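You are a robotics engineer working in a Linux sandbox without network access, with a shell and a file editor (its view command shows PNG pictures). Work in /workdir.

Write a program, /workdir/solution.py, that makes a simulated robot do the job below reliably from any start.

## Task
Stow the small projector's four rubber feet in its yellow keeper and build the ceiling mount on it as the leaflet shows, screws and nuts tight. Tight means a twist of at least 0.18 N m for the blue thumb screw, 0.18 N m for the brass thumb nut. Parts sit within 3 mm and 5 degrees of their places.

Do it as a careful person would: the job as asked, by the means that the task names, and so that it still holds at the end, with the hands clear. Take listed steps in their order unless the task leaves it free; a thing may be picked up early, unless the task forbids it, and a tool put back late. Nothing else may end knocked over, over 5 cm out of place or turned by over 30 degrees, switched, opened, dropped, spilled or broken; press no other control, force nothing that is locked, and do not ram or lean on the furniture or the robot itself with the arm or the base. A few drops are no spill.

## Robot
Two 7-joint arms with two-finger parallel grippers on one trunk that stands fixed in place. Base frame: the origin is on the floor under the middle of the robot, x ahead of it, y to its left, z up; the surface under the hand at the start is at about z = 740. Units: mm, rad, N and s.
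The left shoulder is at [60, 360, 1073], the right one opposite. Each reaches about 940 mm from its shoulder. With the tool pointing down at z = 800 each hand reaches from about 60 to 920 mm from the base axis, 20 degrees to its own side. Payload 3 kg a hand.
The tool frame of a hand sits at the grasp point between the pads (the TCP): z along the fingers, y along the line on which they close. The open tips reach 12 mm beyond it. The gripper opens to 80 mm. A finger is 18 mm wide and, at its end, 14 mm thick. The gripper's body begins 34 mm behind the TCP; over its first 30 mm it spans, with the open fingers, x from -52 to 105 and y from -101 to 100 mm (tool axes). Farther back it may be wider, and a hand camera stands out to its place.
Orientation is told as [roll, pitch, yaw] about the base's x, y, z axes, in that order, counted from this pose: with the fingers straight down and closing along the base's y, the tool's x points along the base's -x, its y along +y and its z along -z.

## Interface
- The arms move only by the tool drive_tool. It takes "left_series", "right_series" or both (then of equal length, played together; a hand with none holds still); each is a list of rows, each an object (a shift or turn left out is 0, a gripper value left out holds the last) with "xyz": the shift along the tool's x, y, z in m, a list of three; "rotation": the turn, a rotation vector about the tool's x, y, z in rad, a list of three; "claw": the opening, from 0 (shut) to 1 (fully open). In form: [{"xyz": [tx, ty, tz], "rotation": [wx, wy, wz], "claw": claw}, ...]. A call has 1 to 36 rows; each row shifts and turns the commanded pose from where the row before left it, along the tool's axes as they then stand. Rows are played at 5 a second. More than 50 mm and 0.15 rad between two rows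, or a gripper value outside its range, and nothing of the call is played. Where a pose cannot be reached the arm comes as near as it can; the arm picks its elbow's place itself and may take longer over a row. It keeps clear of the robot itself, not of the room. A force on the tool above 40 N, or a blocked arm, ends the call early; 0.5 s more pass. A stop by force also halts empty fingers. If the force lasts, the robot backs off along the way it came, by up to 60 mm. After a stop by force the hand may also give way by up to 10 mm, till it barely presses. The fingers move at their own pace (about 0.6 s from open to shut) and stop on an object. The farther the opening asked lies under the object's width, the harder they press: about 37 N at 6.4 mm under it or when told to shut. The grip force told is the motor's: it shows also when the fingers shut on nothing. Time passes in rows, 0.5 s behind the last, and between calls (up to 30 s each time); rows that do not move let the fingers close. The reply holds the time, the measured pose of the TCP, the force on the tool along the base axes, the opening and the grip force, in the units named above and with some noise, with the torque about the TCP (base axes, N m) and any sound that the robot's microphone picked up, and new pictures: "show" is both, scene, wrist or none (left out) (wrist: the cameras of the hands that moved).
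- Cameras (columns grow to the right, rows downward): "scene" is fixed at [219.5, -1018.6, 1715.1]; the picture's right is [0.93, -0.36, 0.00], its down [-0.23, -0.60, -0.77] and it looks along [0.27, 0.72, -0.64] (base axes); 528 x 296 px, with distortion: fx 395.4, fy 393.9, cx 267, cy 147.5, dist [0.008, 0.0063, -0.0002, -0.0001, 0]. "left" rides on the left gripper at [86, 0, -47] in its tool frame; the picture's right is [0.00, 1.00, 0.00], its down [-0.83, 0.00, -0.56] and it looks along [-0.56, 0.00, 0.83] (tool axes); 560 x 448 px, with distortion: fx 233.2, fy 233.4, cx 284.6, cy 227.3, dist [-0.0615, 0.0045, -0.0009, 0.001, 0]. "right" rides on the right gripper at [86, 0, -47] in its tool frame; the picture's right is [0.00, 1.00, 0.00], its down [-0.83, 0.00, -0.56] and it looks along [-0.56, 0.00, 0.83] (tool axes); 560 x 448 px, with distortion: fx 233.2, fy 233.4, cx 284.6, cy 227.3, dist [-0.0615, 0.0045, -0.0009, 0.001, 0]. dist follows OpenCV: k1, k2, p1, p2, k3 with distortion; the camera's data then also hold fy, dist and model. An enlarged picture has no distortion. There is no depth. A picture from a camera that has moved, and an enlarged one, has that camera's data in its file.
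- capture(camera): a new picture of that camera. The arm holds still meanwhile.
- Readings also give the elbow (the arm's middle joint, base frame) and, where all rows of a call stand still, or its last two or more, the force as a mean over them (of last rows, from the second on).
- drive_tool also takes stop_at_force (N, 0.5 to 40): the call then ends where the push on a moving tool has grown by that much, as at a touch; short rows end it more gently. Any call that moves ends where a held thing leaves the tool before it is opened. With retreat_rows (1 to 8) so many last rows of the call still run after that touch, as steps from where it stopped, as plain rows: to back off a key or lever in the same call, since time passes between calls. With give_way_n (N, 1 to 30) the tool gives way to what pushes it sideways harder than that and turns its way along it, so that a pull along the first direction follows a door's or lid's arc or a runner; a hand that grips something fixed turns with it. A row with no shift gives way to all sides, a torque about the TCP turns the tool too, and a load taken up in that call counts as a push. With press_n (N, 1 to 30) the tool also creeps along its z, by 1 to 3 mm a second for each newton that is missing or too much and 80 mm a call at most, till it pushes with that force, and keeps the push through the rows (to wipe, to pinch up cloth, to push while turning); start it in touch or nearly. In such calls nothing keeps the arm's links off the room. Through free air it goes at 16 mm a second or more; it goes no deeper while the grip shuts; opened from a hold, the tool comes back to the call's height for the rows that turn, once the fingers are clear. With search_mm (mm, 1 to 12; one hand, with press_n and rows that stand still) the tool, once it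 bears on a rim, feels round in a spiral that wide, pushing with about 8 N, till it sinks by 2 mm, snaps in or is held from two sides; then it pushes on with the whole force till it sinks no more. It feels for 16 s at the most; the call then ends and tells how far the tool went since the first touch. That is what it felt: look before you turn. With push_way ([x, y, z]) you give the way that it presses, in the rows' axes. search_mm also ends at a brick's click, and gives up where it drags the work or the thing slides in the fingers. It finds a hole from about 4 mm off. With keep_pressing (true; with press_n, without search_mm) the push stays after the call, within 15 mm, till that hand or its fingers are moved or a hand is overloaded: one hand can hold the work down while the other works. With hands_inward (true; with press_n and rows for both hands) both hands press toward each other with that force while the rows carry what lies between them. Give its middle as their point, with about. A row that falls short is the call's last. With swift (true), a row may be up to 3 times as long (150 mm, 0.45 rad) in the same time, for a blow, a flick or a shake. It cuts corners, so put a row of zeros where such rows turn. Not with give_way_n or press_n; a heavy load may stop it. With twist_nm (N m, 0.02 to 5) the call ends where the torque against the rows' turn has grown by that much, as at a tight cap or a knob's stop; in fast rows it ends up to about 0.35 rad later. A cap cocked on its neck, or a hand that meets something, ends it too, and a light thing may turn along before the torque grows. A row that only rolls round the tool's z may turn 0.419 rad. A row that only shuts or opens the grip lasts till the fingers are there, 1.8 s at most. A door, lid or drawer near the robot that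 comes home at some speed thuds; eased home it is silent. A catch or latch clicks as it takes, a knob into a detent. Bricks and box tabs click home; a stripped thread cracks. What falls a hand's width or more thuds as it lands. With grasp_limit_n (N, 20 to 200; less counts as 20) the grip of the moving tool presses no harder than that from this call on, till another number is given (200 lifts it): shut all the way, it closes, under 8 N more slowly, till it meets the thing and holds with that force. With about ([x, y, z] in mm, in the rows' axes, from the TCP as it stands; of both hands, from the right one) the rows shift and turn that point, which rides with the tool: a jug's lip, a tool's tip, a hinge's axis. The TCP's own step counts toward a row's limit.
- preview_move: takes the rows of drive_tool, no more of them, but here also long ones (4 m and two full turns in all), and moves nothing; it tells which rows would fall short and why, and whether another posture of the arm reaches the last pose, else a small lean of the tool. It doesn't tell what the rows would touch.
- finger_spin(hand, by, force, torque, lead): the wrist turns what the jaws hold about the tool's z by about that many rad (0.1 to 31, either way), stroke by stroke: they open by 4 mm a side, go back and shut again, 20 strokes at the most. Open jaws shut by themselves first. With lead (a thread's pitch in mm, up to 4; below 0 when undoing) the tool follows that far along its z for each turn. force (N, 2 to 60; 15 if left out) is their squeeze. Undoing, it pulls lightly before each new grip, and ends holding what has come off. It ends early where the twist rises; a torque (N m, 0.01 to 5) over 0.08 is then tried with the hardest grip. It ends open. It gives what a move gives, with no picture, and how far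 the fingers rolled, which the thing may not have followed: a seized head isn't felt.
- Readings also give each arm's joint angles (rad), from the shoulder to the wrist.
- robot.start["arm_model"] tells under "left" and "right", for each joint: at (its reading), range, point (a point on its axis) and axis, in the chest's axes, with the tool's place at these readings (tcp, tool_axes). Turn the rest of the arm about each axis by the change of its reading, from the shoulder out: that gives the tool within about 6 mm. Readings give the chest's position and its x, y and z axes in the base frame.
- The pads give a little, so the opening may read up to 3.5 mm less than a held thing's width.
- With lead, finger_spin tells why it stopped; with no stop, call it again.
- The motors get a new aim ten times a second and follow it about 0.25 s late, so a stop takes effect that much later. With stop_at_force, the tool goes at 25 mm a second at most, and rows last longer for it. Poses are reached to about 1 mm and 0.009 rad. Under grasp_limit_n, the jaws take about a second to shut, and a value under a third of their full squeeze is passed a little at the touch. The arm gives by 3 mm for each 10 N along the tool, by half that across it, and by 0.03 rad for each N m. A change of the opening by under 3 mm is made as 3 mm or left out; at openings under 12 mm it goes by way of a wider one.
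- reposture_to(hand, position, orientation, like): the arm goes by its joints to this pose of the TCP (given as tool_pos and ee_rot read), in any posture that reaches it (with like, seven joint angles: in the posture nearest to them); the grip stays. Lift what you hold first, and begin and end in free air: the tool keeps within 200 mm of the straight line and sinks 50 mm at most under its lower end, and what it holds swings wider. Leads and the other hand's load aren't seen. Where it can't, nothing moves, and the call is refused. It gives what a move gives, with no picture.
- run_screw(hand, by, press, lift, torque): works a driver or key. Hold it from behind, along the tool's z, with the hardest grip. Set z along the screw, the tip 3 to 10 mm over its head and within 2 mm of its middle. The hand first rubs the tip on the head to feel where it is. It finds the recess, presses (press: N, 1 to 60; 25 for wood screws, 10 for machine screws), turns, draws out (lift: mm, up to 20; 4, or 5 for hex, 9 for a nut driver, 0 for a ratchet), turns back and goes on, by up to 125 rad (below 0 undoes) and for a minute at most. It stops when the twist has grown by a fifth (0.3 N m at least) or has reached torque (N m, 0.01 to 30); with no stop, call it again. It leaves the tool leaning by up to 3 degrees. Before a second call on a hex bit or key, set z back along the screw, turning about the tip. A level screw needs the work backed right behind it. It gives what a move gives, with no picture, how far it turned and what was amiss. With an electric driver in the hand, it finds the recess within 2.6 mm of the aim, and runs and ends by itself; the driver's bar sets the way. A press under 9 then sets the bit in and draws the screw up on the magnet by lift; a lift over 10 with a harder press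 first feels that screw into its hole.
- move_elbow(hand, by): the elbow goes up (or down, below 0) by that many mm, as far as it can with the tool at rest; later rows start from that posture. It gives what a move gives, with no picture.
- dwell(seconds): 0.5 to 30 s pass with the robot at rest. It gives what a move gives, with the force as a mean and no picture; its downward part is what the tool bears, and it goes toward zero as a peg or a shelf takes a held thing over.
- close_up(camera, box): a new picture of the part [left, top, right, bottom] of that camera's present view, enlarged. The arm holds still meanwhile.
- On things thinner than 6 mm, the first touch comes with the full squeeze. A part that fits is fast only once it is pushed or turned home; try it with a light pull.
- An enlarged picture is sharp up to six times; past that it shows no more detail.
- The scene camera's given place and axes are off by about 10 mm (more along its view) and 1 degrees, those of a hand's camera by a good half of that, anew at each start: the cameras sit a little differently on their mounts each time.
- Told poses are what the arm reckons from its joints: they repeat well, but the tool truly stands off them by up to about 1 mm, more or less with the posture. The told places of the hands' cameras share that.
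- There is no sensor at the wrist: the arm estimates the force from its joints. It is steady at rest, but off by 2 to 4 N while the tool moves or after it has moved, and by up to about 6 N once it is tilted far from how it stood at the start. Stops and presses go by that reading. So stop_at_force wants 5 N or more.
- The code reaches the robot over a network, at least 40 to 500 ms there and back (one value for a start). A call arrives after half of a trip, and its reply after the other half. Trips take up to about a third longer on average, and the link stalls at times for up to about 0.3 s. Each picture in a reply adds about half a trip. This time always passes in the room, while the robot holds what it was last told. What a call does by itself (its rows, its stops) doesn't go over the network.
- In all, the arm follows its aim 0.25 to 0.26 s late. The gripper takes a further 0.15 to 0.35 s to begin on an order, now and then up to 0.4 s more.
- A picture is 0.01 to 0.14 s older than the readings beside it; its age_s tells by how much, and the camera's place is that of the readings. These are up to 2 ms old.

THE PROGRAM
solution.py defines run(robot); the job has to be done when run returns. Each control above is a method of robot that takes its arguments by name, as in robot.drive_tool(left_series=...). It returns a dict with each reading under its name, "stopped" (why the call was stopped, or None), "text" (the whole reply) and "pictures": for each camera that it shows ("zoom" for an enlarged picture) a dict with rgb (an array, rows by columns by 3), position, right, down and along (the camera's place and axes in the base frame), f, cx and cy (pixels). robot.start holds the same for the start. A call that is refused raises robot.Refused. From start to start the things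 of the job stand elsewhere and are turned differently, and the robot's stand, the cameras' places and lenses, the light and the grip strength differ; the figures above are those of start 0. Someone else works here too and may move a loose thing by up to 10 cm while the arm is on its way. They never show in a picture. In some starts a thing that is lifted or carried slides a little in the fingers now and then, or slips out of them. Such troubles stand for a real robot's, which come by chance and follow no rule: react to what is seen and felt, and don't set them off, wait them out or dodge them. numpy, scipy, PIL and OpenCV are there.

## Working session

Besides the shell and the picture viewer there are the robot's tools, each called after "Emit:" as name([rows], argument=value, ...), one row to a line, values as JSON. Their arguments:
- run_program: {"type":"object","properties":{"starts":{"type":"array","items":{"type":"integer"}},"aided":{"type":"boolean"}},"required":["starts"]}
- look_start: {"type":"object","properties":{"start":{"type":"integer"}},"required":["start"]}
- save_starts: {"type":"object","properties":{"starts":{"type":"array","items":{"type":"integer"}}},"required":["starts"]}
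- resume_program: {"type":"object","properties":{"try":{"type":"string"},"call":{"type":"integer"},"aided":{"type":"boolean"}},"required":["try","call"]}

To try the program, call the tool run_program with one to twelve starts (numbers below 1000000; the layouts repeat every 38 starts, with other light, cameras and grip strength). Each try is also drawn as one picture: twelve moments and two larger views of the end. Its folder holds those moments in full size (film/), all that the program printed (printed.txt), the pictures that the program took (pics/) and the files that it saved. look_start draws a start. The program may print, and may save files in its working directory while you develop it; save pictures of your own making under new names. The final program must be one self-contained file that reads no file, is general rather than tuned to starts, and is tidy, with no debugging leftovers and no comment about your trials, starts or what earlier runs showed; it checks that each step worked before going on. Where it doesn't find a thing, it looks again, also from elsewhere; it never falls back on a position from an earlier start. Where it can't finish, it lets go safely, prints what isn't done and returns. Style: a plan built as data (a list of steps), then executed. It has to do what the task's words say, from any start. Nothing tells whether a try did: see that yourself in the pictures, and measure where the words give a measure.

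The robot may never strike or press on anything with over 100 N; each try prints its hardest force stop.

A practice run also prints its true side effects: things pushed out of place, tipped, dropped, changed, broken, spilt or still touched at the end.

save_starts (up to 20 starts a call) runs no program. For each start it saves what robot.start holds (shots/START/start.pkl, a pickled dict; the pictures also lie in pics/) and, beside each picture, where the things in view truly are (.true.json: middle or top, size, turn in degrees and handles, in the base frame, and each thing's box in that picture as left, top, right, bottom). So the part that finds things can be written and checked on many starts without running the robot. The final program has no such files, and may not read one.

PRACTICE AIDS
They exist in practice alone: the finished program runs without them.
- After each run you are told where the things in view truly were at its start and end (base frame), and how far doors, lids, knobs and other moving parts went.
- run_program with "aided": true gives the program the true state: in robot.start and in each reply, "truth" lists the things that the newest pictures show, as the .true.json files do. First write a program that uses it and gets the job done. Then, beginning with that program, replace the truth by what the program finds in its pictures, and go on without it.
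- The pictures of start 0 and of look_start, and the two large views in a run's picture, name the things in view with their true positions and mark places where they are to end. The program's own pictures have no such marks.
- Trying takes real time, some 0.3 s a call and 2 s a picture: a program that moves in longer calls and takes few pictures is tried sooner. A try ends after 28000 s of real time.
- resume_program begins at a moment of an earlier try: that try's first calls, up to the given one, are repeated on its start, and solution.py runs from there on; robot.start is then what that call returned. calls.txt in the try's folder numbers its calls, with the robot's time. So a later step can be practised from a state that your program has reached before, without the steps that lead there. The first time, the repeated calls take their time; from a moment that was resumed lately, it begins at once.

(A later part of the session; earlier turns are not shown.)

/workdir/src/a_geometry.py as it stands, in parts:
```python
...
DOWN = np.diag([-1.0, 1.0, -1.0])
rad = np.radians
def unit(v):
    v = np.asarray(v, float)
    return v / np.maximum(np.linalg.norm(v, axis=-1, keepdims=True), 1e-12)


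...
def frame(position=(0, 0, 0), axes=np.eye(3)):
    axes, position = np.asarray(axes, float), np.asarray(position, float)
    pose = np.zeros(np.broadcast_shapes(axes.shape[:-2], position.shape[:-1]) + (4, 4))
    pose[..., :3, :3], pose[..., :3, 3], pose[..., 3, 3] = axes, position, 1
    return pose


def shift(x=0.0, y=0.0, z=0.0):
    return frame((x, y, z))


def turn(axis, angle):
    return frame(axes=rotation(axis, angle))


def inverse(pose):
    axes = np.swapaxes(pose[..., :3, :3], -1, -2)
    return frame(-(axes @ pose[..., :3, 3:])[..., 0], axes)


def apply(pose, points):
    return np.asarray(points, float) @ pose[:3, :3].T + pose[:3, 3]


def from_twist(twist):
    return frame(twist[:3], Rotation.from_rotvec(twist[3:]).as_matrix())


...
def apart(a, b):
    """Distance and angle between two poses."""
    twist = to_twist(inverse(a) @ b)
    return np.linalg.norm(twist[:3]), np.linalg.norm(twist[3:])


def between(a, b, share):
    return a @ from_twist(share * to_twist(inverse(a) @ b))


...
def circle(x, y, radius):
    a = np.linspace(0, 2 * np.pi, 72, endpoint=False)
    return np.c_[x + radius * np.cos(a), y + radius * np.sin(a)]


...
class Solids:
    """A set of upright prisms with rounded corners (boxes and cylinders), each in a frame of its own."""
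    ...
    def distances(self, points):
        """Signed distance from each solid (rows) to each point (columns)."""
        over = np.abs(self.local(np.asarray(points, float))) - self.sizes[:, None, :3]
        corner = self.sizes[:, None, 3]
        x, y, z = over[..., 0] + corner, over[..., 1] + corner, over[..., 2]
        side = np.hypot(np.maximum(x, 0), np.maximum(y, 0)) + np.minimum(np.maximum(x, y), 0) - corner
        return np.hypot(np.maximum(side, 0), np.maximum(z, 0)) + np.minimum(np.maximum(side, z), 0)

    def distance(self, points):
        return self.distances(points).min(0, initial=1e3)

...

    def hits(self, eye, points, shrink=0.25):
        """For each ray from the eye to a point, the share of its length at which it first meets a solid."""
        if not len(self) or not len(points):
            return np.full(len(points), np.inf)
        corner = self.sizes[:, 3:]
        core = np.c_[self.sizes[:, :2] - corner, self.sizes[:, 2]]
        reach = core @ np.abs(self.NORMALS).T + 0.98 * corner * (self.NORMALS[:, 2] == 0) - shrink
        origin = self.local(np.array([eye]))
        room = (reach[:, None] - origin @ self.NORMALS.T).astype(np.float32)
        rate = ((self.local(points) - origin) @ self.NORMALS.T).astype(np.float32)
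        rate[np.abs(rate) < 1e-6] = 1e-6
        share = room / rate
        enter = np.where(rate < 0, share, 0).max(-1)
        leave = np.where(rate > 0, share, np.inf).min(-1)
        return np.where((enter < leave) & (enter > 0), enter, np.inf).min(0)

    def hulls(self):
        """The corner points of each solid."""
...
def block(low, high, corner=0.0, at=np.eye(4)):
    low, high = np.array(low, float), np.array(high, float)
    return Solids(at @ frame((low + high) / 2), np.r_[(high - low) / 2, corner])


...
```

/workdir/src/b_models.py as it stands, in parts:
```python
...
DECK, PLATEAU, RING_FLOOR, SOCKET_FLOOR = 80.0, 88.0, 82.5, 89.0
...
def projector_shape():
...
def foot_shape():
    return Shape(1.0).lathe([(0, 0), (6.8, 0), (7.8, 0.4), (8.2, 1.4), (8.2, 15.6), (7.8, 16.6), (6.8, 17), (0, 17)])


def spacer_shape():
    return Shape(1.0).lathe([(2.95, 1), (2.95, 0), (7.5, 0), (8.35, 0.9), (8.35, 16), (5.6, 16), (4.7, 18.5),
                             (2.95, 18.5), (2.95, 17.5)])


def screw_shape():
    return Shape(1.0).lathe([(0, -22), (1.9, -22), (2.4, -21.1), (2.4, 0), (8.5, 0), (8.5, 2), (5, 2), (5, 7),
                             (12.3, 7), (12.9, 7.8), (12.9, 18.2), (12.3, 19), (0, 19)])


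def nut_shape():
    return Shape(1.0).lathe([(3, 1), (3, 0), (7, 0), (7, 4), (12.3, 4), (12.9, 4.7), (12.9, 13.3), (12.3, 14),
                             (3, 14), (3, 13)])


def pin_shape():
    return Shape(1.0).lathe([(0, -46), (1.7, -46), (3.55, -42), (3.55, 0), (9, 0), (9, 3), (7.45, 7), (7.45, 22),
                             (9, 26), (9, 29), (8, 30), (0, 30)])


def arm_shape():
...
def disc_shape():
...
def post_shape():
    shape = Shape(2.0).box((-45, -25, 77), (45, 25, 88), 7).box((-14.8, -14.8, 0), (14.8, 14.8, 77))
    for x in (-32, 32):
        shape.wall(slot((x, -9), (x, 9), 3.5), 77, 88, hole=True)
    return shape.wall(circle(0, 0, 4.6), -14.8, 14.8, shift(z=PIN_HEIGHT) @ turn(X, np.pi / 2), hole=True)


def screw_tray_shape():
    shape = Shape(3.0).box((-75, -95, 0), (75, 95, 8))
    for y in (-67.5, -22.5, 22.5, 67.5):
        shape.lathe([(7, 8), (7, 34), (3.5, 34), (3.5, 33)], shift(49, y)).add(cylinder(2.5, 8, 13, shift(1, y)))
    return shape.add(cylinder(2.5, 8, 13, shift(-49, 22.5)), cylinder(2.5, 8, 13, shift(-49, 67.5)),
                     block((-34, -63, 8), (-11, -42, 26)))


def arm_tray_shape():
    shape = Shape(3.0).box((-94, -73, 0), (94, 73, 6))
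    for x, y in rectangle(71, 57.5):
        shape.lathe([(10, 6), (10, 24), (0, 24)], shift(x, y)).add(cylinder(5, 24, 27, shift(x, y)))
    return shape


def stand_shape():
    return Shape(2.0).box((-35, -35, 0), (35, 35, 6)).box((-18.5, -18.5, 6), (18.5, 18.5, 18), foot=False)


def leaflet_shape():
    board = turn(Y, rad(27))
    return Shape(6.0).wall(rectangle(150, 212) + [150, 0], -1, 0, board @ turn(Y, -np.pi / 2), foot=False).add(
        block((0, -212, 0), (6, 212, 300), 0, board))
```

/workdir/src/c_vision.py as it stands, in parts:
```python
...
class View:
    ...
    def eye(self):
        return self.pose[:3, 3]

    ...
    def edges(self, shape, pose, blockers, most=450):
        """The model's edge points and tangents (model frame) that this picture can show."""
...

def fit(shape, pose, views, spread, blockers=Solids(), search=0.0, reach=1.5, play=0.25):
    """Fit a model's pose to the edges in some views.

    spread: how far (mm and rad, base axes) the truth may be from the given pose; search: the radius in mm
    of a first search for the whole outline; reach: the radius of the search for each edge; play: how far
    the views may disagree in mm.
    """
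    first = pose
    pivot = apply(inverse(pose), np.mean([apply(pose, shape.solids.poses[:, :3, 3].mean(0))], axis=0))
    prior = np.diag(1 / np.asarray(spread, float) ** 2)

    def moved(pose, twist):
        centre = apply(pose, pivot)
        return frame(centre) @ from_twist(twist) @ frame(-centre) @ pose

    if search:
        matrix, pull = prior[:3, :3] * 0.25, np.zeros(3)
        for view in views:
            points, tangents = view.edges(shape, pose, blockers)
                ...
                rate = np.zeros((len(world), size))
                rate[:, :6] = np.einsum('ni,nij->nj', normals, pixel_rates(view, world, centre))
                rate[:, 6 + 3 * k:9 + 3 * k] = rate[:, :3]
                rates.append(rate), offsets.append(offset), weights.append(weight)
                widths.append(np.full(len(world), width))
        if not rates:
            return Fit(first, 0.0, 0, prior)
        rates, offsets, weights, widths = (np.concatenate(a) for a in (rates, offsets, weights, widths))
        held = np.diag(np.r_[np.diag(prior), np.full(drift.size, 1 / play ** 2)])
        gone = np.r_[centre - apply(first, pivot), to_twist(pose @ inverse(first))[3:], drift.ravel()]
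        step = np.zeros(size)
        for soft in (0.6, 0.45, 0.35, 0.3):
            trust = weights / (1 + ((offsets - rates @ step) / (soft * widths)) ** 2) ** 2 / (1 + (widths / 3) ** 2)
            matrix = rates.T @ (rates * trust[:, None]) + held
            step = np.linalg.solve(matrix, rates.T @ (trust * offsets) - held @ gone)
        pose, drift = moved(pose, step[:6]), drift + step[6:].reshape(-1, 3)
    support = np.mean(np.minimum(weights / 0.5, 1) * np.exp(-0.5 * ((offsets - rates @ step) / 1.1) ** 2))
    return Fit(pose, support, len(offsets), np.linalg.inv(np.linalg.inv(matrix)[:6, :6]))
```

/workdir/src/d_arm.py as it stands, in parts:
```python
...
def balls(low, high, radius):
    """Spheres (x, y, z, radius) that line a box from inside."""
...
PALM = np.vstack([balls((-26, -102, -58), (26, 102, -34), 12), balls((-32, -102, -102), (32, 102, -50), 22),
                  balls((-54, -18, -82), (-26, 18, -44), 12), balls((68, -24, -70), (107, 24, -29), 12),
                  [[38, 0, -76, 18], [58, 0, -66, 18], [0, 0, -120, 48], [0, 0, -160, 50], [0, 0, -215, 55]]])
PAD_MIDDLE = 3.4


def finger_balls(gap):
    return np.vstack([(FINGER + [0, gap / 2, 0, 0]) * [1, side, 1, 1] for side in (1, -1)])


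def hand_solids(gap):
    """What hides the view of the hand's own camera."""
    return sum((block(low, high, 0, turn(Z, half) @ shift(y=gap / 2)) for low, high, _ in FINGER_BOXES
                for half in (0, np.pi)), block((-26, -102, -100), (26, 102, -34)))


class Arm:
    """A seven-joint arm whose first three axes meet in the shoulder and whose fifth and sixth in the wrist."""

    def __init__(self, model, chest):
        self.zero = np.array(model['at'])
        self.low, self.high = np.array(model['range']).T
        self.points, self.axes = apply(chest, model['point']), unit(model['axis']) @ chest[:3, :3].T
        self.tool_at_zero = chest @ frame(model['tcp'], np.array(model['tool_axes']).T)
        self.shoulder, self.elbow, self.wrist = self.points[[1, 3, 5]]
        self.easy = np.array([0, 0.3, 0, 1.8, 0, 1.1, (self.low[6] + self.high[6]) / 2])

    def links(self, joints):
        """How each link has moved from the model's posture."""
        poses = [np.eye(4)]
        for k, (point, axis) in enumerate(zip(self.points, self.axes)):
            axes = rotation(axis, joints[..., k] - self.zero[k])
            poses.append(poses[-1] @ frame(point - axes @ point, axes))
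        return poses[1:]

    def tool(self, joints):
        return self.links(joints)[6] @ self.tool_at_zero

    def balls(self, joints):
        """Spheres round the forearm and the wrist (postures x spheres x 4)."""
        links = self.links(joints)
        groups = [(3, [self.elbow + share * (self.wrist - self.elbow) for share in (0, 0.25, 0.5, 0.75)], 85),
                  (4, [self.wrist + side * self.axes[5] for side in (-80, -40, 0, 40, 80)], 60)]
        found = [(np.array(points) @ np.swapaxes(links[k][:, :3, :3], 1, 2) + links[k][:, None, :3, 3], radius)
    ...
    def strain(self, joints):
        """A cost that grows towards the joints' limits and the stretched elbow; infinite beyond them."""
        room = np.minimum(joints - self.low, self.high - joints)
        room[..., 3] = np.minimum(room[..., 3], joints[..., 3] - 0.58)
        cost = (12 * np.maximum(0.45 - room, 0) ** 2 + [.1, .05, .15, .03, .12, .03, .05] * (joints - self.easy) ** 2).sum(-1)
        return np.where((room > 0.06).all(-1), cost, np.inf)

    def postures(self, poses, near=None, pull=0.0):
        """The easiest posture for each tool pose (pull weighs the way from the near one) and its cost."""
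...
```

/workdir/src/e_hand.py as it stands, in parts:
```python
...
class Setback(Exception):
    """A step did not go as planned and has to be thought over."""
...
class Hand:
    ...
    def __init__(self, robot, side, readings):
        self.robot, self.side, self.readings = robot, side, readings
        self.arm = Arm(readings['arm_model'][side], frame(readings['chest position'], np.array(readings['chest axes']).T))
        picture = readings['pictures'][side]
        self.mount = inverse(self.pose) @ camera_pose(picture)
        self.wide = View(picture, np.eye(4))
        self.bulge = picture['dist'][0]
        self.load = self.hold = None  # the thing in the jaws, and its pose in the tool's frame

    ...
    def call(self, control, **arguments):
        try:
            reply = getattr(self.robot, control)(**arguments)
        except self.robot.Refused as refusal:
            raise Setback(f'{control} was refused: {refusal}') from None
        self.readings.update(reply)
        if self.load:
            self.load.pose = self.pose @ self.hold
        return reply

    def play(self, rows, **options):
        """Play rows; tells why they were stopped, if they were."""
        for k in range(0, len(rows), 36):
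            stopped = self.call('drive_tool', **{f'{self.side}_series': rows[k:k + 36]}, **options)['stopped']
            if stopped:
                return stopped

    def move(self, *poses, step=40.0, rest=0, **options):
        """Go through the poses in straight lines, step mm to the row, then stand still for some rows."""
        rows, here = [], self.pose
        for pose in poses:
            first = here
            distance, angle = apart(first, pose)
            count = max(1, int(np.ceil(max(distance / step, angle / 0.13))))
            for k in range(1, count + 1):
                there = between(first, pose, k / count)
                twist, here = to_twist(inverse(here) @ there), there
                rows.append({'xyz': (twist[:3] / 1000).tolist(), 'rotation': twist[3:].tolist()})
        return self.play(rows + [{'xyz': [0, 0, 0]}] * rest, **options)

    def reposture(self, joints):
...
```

View /workdir/m1.png

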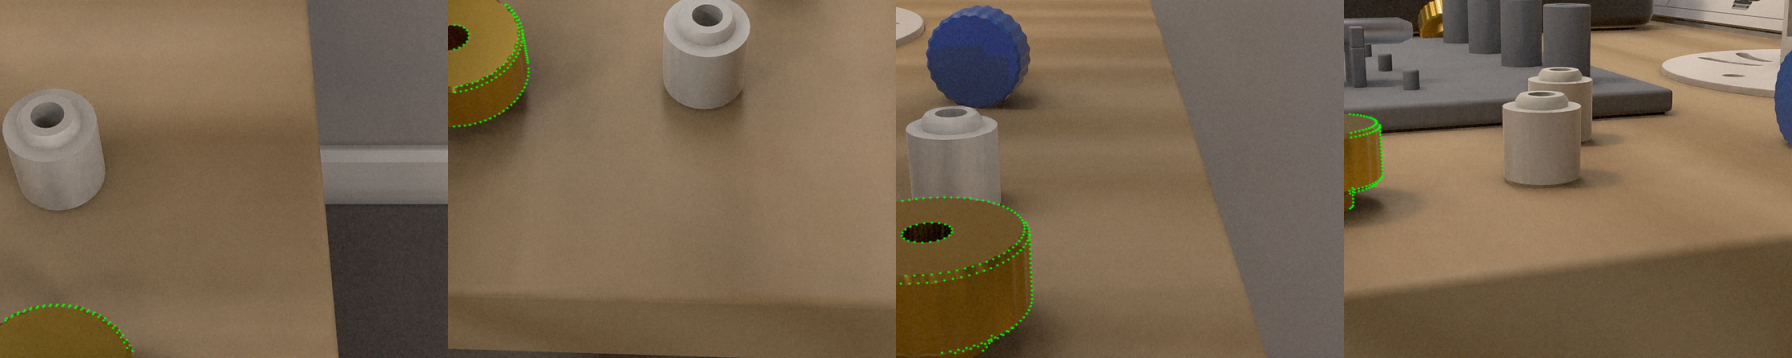

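```bash
cd /workdir; python - <<'E'
import re
p='src/b_models.py'; s=open(p).read()
s=s.replace("""[(3, 1), (3, 0), (7, 0), (7, 4), (12.3, 4), (12.9, 4.7), (12.9, 13.3), (12.3, 14),
                             (3, 14), (3, 13)])""","""[(3.2, 1), (3.2, 0), (7.5, 0), (7.5, 5), (12.6, 5), (13.2, 5.7), (13.2, 15.3), (12.6, 16),
                             (3.2, 16), (3.2, 15)])""")
s+='''PAD_MIDDLE = 3.4
SPINS = turn(Z, np.arange(24) * np.pi / 12)
HALVES, FIXED = SPINS[::12], SPINS[:1]
Grip = namedtuple('Grip', 'tool width cost')


def grips(centre, width, angles, backs=(0,), cost=0.0, about=FIXED):
    """Grips that close along y on a centre: they lean about y by the angles and may be drawn back a little."""
    return [Grip(frame(centre) @ spun @ turn(Y, rad(angle)) @ frame(axes=DOWN) @ shift(z=-PAD_MIDDLE - back),
                 width, cost + (back / 8) ** 2) for spun in about for angle in angles for back in backs]


class Kind:
    """What all things of one sort share: shape, symmetries, grips and the ways to lie on a level surface."""

    def __init__(self, name, shape, colour, turns=FIXED, holds=(), leans=((Y, 0),)):
        self.name, self.shape, self.colour, self.turns, self.grips = name, shape, colour, turns, list(holds)
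        self.round = len(turns) > 2
        corners = shape.solids.hulls().reshape(-1, 3)
        self.middle = (corners.min(0) + corners.max(0)) / 2
        self.radius = np.linalg.norm(corners - self.middle, axis=1).max()
        self.balls = np.c_[shape.edges[::1 + len(shape.edges) // 80, :3], np.zeros(len(shape.edges[::1 + len(shape.edges) // 80]))]
        self.rests = [self.resting(turn(axis, rad(angle))) for axis, angle in leans]

    def resting(self, lean):
        """The leaning pose that has the middle over the origin and the lowest point at height zero."""
        x, y, _ = apply(lean, self.middle)
        return shift(-x, -y, -self.shape.solids.moved(lean).bounds()[0][:, 2].min()) @ lean


AROUND = range(-135, 136, 15)
STANDS_OR_LIES = ((Y, 0), (Y, 90))
QUARTER = turn(Z, [np.pi / 2])
FOOT = Kind('rubber foot', foot_shape(), 'grey', SPINS, grips((0, 0, 11.5), 16.4, AROUND, (1.5, 4, 7)), STANDS_OR_LIES)
SPACER = Kind('spacer', spacer_shape(), 'white', SPINS, grips((0, 0, 11), 16.7, AROUND, (2, 4.5, 7.5)), STANDS_OR_LIES)
SCREW = Kind('thumb screw', screw_shape(), 'blue', SPINS, grips((0, 0, 13), 25.8, AROUND, (0, 3, 6)), ((Y, 90),))
NUT = Kind('thumb nut', nut_shape(), 'brass', SPINS, grips((0, 0, 10.5), 26.4, AROUND, (1, 3.5, 6)), STANDS_OR_LIES)
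PIN = Kind('locking pin', pin_shape(), 'red', SPINS, grips((0, 0, 15), 16.0, AROUND, (0, 3, 6)), ((Y, 82.6),))
ARM = Kind('mount arm', arm_shape(), 'white', FIXED,
           grips((0, 0, 9), 5.9, [0], [1.5], about=SPINS) + grips((0, 0, 12.5), 5.9, [-20, 20], cost=0.3, about=SPINS[::2])
           + grips((0, 0, 13.8), 5.9, [-40, 40], cost=0.8, about=SPINS[::2]), ((Y, 18.6),))
DISC = Kind('mount disc', disc_shape(), 'white', HALVES,
            grips((0, 0, 30), 37.2, range(-60, 61, 10))
            + grips((0, 17.1, 24), 37.0, range(-60, 61, 15), cost=1.5, about=QUARTER)
            + grips((0, -17.1, 24), 37.0, range(-60, 61, 15), cost=1.5, about=QUARTER))
POST = Kind('drop post', post_shape(), 'white', HALVES,
            grips((0, 0, 81), 50.0, range(-30, 31, 10)) + grips((24, 0, 82.5), 50.0, range(30, 136, 15), cost=0.3)
            + grips((-24, 0, 82.5), 50.0, range(-135, -29, 15), cost=0.3)
            + grips((0, 0, 60), 29.6, [-120, -105, -90, -75, -60, 60, 75, 90, 105, 120], [6], 0.2, QUARTER),
            ((Y, 0), (X, 82.4), (Y, 68.6)))
PROJECTOR = Kind('projector', projector_shape(), 'yellow')
SCREW_TRAY = Kind('screw tray', screw_tray_shape(), 'grey')
ARM_TRAY = Kind('arm tray', arm_tray_shape(), 'grey', HALVES)
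STAND = Kind('post stand', stand_shape(), 'grey', HALVES)
LEAFLET = Kind('leaflet', leaflet_shape(), 'white')


'''
open(p,'w').write(s)
p='src/d_arm.py'; s=open(p).read(); s=s.replace("PAD_MIDDLE = 3.4\n",""); open(p,'w').write(s)
p='src/a_geometry.py'; s=open(p).read()
s=s.replace('''    def hits(self''','''    def bounds(self):
        """The lowest and the highest corner of a box in base axes round each solid."""
        axes, corner = self.poses[:, :3, :3], self.sizes[:, 3:]
        core = self.sizes[:, :3] - corner * [1, 1, 0]
        half = (np.abs(axes) @ core[..., None])[..., 0] + corner * np.hypot(axes[..., 0], axes[..., 1])
        return self.poses[:, :3, 3] - half, self.poses[:, :3, 3] + half

    def room(self, spheres, most):
        """The narrowest gap, up to most, between the solids and each group of spheres (groups x spheres x 4)."""
        flat = spheres.reshape(-1, 4)
        gaps = np.full(len(flat), float(most))
        low, high = (np.ascontiguousarray((flat[:, :3] + side * (flat[:, 3:] + most)).T) for side in (-1, 1))
        starts, ends = self.bounds()
        for k in np.flatnonzero(((starts < high.max(1, initial=-1e9)) & (ends > low.min(1, initial=1e9))).all(1)):
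            near = np.flatnonzero(low[2] < ends[k, 2])
            for axis in (0, 1):
                near = near[(low[axis, near] < ends[k, axis]) & (high[axis, near] > starts[k, axis])]
            gap = Solids(self.poses[k], self.sizes[k]).distances(flat[near, :3])[0] - flat[near, 3]
            gaps[near] = np.minimum(gaps[near], gap)
        return gaps.reshape(spheres.shape[:2]).min(1, initial=most)

    def hits(self''')
s=s.replace('''def from_twist''','''def carried(poses, spheres):
    """Spheres (x, y, z, radius) given in a frame, for each of some poses of that frame."""
    points = spheres[..., :3] @ np.swapaxes(poses[:, :3, :3], 1, 2) + poses[:, None, :3, 3]
    return np.dstack([points, np.broadcast_to(spheres[..., 3], points.shape[:2])])


def from_twist''')
open(p,'w').write(s)
p='src/c_vision.py'; s=open(p).read()
s=s.replace("search=0.0, reach=1.5, play=0.25):","search=0.0, reach=1.5, play=0.25, axes=np.eye(3)):")
s=s.replace("spread: how far (mm and rad, base axes)","spread: how far (mm and rad, along and about the axes)")
s=s.replace("""    prior = np.diag(1 / np.asarray(spread, float) ** 2)
""","""    basis = np.kron(np.eye(2), axes)
    prior = basis @ np.diag(1 / np.asarray(spread, float) ** 2) @ basis.T
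""")
s=s.replace("""        held = np.diag(np.r_[np.diag(prior), np.full(drift.size, 1 / play ** 2)])
""","""        held = np.eye(size) / play ** 2
        held[:6, :6] = prior
""")
open(p,'w').write(s)
p='src/e_hand.py'; s=open(p).read()
s=s.replace("""        self.load = self.hold = None""","""        self.aim = self.pose  # where the next rows are taken to start
        self.load = self.hold = None""")
s=s.replace("""        self.readings.update(reply)
""","""        self.readings.update(reply)
        if control in ('reposture_to', 'finger_spin') or reply.get('stopped') or 'press_n' in arguments:
            self.aim = self.pose
""")
s=s.replace("""        rows, here = [], self.pose
""","""        rows, here = [], between(self.aim, self.pose, 0.6)
""")
s=s.replace("""        return self.play(rows + [{'xyz': [0, 0, 0]}] * rest, **options)
""","""        self.aim = here
        stopped = self.play(rows + [{'xyz': [0, 0, 0]}] * rest, **options)
        if apart(self.aim, self.pose)[0] > 6:
            self.aim = self.pose
            return stopped or 'it fell short'
        return stopped
""")
open(p,'w').write(s)
E
cat > src/f_scene.py <<'E'
# ------------------------------------------------------------------------------------------------- scene

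class Thing:
    def __init__(self, kind, pose):
        self.kind, self.pose = kind, pose
        self.step = None  # the step that has put it in its place

    @property
    def solids(self):
        return self.kind.shape.solids.moved(self.pose)

    @property
    def middle(self):
        return apply(self.pose, self.kind.middle)


class Scene:
    """What is known of the things on the table."""

    def __init__(self, table):
        self.table = table
        self.things = []
        self.free = np.zeros((0, 2))  # points of the table that were seen bare

    def all(self, kind):
        return [thing for thing in self.things if thing.kind is kind]

    @property
    def projector(self):
        return self.all(PROJECTOR)[0]

    def solids(self, *but):
        top = block((-200, -2000, self.table - 60), (2000, 2000, self.table))
        return sum((thing.solids for thing in self.things if thing not in but), top)

    def riders(self):
        """The things that stand on the projector."""
        local = [np.abs(apply(inverse(self.projector.pose), thing.middle) - [0, 0, 140]) for thing in self.things]
        return [thing for thing, place in zip(self.things, local)
                if (place < [130, 105, 60]).all() and thing.kind is not PROJECTOR]

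    def place(self, thing, pose):
        if thing.kind is PROJECTOR:
            for rider in self.riders():
                rider.pose = pose @ inverse(thing.pose) @ rider.pose
        thing.pose = pose


E
cat > src/h_planner.py <<'E'
# ----------------------------------------------------------------------------------------------- planner

JAW_PLAY = 9.0  # how much wider than a thing the jaws open
HOVER = 70.0
Transfer = namedtuple('Transfer', 'hand grip source source_joints target target_joints final')


class Planner:
    """Finds grips, stops on the way and paths that are within reach and clear of the scene."""

    def __init__(self, scene, hands):
        self.scene, self.hands = scene, hands
        self.random = np.random.default_rng(1)

    def chances(self, kind, poses, solids, roll=0.6):
        """Cost (hands x poses x grips) and posture for having the jaws round a thing at each of some poses."""
        tools = (poses[:, None] @ np.array([grip.tool for grip in kind.grips])).reshape(-1, 4, 4)
        lean, rolled = np.arccos(np.clip(-tools[:, 2, 2], -1, 1)), np.abs(tools[:, 2, 1])
        cost = np.tile([grip.cost for grip in kind.grips], len(poses)) + 0.6 * lean ** 2 + 4 * rolled ** 2
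        fingers = np.array([finger_balls(grip.width + JAW_PLAY) for grip in kind.grips])
        live = np.flatnonzero((lean < 1.62) & (rolled < roll))
        for spheres, least, easy in ((PALM[::9], 4, 4), (PALM, 4, 16), (fingers, 0.7, 3)):
            room = solids.room(carried(tools[live], spheres[live % len(fingers)] if spheres is fingers else spheres), easy)
            cost[live] += 1.5 * ((easy - room) / easy) ** 2
            live = live[room >= least]
        costs, joints = np.full((2, len(tools)), np.inf), np.zeros((2, len(tools), 7))
        for k, hand in enumerate(self.hands):
            joints[k, live], strain = hand.arm.postures(tools[live])
            reached = live[np.isfinite(strain)]
            room = solids.room(hand.arm.balls(joints[k, reached]), 10)
            costs[k, reached] = np.where(room >= 10, cost[reached] + strain[np.isfinite(strain)], np.inf)
        return costs.reshape(2, len(poses), -1), joints.reshape(2, len(poses), -1, 7)

    def stops(self, thing, solids):
        """Poses on the table and on the projector where a thing can be set down to be gripped anew."""
        kind, scene = thing.kind, self.scene
        spots = np.c_[scene.free, np.full(len(scene.free), scene.table + 15)]
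        room = Solids(solids.poses[1:], solids.sizes[1:]).distance(spots)
        merit = np.minimum(room, 110 + kind.radius) - 0.08 * np.hypot(spots[:, 0] - 520, spots[:, 1])
        places = []
        while len(places) < 7 and merit.max(initial=-np.inf) > -np.inf:
            best = spots[merit.argmax()]
            merit[np.linalg.norm(spots - best, axis=1) < 90] = -np.inf
            places += [(shift(best[0], best[1], scene.table), kind.rests)]
        if kind in (NUT, SPACER, FOOT, POST, DISC):
            tops = [(0, 0, PLATEAU)] + [(x, 86, DECK) for x in (-45, 0, 45) if kind.round] + [
                (x, 0, DECK) for x in (-110, 110) if kind.round]
            places += [(scene.projector.pose @ shift(*top), kind.rests[:1]) for top in tops]
        found = []
        for place, rests in places:
            for rest in rests:
                count = 1 if kind.round and rest[2, 2] > 0.99 else 6 if kind is DISC else 12
                found += [place @ turn(Z, k * np.pi / 6) @ rest for k in range(count)]
        found = np.reshape(found, (-1, 4, 4))
        return found[solids.room(carried(shift(z=7) @ found, kind.balls), 6) >= 6]

    def transfers(self, things, goal, noise=0.0, extra=Solids()):
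        """Ways, best first, to begin bringing one of the things to the goal (or just elsewhere, without one)."""
        kind = things[0].kind
        found = []
        for staged in (False, True):
            for thing in things:
                solids = self.scene.solids(thing)
                found += self.routes(thing, goal, solids, self.stops(thing, solids + extra) if staged else [], noise)
                if staged and found and min(cost for cost, _, _ in found) < 9:
                    break
            if found and min(cost for cost, _, _ in found) < 5 and not noise:
                break
        return [(thing, transfer) for _, thing, transfer in sorted(found, key=lambda way: way[0])]

    def routes(self, thing, goal, solids, stops, noise):
        kind = thing.kind
        ends = [thing.pose] + ([] if goal is None else [goal])
        nodes = []
        for poses, turns, roll in ((ends, kind.turns, 0.6), (stops, kind.turns[::2 if kind.round else 1], 0.4)):
            if len(poses):
                poses = np.array(poses)[:, None] @ turns
                costs, joints = self.chances(kind, poses.reshape(-1, 4, 4), solids, roll)
                costs = costs + noise * self.random.random(costs.shape)
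                nodes += zip(poses, np.split(costs, len(poses), 1), np.split(joints, len(poses), 1))
        best = np.array([costs.min(1).ravel() for _, costs, _ in nodes])
        to_go = np.full(len(nodes), 0.0 if goal is None else np.inf)
        to_go[0] = np.inf
        if goal is not None:
            to_go[1] = 0.0
            for _ in range(3):
                onward = (best[1:] + to_go[1:, None]).min(0)
                to_go[2:] = (best[2:] + onward).min(1) + 3.0
        total = best[0] + best + to_go[:, None]
        ways = []
        for node, choice in zip(*np.unravel_index(np.argsort(total, axis=None)[:40], total.shape)):
            if np.isfinite(total[node, choice]):
                k, g = divmod(choice, len(kind.grips))
                both = []
                for poses, costs, joints in (nodes[0], nodes[node]):
                    variant = costs[k, :, g].argmin()
                    both += [poses[variant], joints[k, variant, g]]
                final = goal is not None and node == 1
                ways.append((total[node, choice], thing, Transfer(self.hands[k], kind.grips[g], *both, final)))
        return ways

    def room(self, hand, joints, solids, gap, load=None, most=30.0):
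        """The narrowest gap to the scene for each posture of an arm, with a load (kind and hold) if it has one."""
        tools = hand.arm.tool(joints)
        spheres = [carried(tools, np.vstack([PALM, finger_balls(gap)])), hand.arm.balls(joints)]
        if load:
            spheres.append(carried(tools @ load[1], load[0].balls))
        return solids.room(np.hstack(spheres), most)

    def follow(self, hand, joints, poses):
        """Postures near the given one for some poses, or None where one is out of reach."""
        found, cost = hand.arm.postures(np.array(poses), joints, 2.0)
        return found if np.isfinite(cost).all() and np.abs(found - joints).max() < 1.3 else None

    def path(self, hand, goal):
        """Postures that lead the hand to the goal posture with room to spare."""
        solids = self.scene.solids(hand.load)
        load = hand.load and (hand.load.kind, hand.hold)
        start = hand.joints
        ends = self.room(hand, np.array([start, goal]), solids, hand.gap, load)

        def raised(joints, height):
            pose = hand.arm.tool(joints)
            rise = self.scene.table + height - pose[2, 3]
            if rise < 25:
                return []
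            inward = unit((hand.arm.shoulder - pose[:3, 3]) * [1, 1, 0])
            found, cost = hand.arm.postures(frame(rise * Z + inward * [[0], [0.3 * rise], [rise]]) @ pose, joints, 1.0)
            return list(found[np.isfinite(cost)][:1])

        ways = [[goal]]
        for height in (170, 250, 340):
            up, down = raised(start, height), raised(goal, height)
            ways += [down + [goal], up + [goal], up + down + [goal]]
        ways += [raised(start, 340) + [hand.home] + raised(goal, 340) + [goal]]
        worst = []
        for way in ways:
            way = self.subdivided(hand, [start] + way)
            joints = np.vstack([np.linspace(a, b, 2 + int(np.abs(b - a).max() / 0.04)) for a, b in zip(way, way[1:])])
            places = hand.arm.tool(joints)[:, :3, 3]
            wanted = np.minimum(25, np.minimum(ends[0] - 1 + 0.25 * np.linalg.norm(places - places[0], axis=1),
                                               ends[1] - 1 + 0.25 * np.linalg.norm(places - places[-1], axis=1)))
            room = self.room(hand, joints, solids, hand.gap, load)
            if (room >= wanted).all():
                return way[1:]
            worst.append(((room - np.minimum(wanted, 5)).min(), way[1:]))
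        room, way = max(worst, key=lambda entry: entry[0])
        if room < 0:
            raise Setback('no clear path')
        return way

    def subdivided(self, hand, way):
        """The same path with more postures where the tool would stray far from a straight line."""
        if len(way) > 2:
            return self.subdivided(hand, way[:2]) + self.subdivided(hand, way[1:])[1:]
        places = hand.arm.tool(np.linspace(*way, 9))[:, :3, 3]
        stray = np.linalg.norm(places - np.linspace(places[0], places[-1], 9), axis=1).max()
        if stray < 150 and places[:, 2].min() > places[[0, -1], 2].min() - 35:
            return way
        return self.subdivided(hand, [way[0], (way[0] + way[1]) / 2, way[1]])

    def outlook(self, hand, joints, tool, marks, first, load=None, gap=None):
        """A posture near a tool pose from which the camera sees the marks (points and radii).

        first is the pose through which the hand goes on to the tool pose.
        """
        solids = self.scene.solids(hand.load, *([load[2]] if load else []))
        offsets = [(up, back, side) for up in (15, 40, 70) for back in (0, 50, 100) for side in (0, 50, 100)]
        poses = np.array([shift(z=up) @ first @ shift(x=-side, z=-back) for up, back, side in offsets])
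        found, cost = hand.arm.postures(poses, joints, 1.0)
        cost = cost + np.linalg.norm(poses[:, :3, 3] - first[:3, 3], axis=1) / 40
        ring = np.vstack([np.c_[circle(*point[:2], radius)[::9], np.full(8, point[2])] for point, radius in marks])
        for k in np.flatnonzero(np.isfinite(cost)):
            camera = poses[k] @ hand.mount
            hiding = hand_solids(gap).moved(poses[k]) + solids.near(camera[:3, 3], 250)
            if load:
                hiding = hiding + load[0].shape.solids.moved(poses[k] @ load[1])
            local = apply(inverse(camera), ring)
            seen = (np.abs(local[:, :2]) < local[:, 2:] * [0.95, 0.75]).all(1) & (hiding.hits(camera[:3, 3], ring) > 0.9)
            cost[k] += 15 * (1 - seen.mean())
        for k in np.argsort(cost)[:np.isfinite(cost).sum()]:
            way = self.follow(hand, found[k], [between(poses[k], first, share) for share in (0, 0.25, 0.5, 0.75, 1)])
            if way is not None and (self.room(hand, way, solids, gap, load) > [8, 4, 3, 2, 0]).all():
                return found[k]


E
python - <<'E'
exec(open('/workdir/dev/env.py').read())
for k in (FOOT,SPACER,SCREW,NUT,PIN,ARM,DISC,POST):
    f=np.array([finger_balls(g.width+9) for g in k.grips]); T=np.array([g.tool for g in k.grips])
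    r=np.minimum(k.shape.solids.room(carried(T,f),10),k.shape.solids.room(carried(T,PALM),10))
    print(k.name,len(k.grips),k.middle,round(k.radius),len(k.balls),[x[:3,3] for x in k.rests],'bad',np.flatnonzero(r<1.0),r[r<1.])
print({json.load(open(f'/workdir/shots/{k}/pics/000_scene.true.json'))['things'][0]['foot_top_z'][0] for k in range(38)})
E
df -h /workdir | tail -1
```

```text
rubber foot 57 [0.  0.  8.5] 11 49 [array([ 0. ,  0. , -1.4]), array([-8.5,  0. ,  8.2])] bad [] []
spacer 57 [0.  0.  9.7] 12 64 [array([ 0. ,  0. , -0.9]), array([-9.7 ,  0.  ,  8.35])] bad [] []
thumb screw 57 [ 0.    0.   -1.45] 24 78 [array([ 1.45,  0.  , 12.9 ])] bad [] []
thumb nut 57 [0.   0.   7.65] 15 76 [array([0., 0., 0.]), array([-7.65,  0.  , 13.2 ])] bad [] []
locking pin 57 [ 0.   0.  -8.5] 39 76 [array([8.43, 0.  , 8.93])] bad [] []
mount arm 72 [22.    0.   -2.65] 87 80 [array([-20.01,   0.  ,  20.55])] bad [56 64] [-11.39 -11.39]
mount disc 31 [ 0.    0.   21.07] 79 77 [array([0., 0., 3.])] bad [ 1 13 14 29 30] [ -1.56  -9.53 -13.17  -2.21  -4.23]
drop post 33 [ 0.  0. 44.] 66 76 [array([0., 0., 0.]), array([ 0.  , 43.61, 14.67]), array([-40.97,   0.  ,  13.8 ])] bad [15 16 26 27 28 29] [-6.54 -0.2   0.56 -5.16 -5.16  0.56]
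{740.0}
/dev/vda        252G  1.9G   80G   3% /
```

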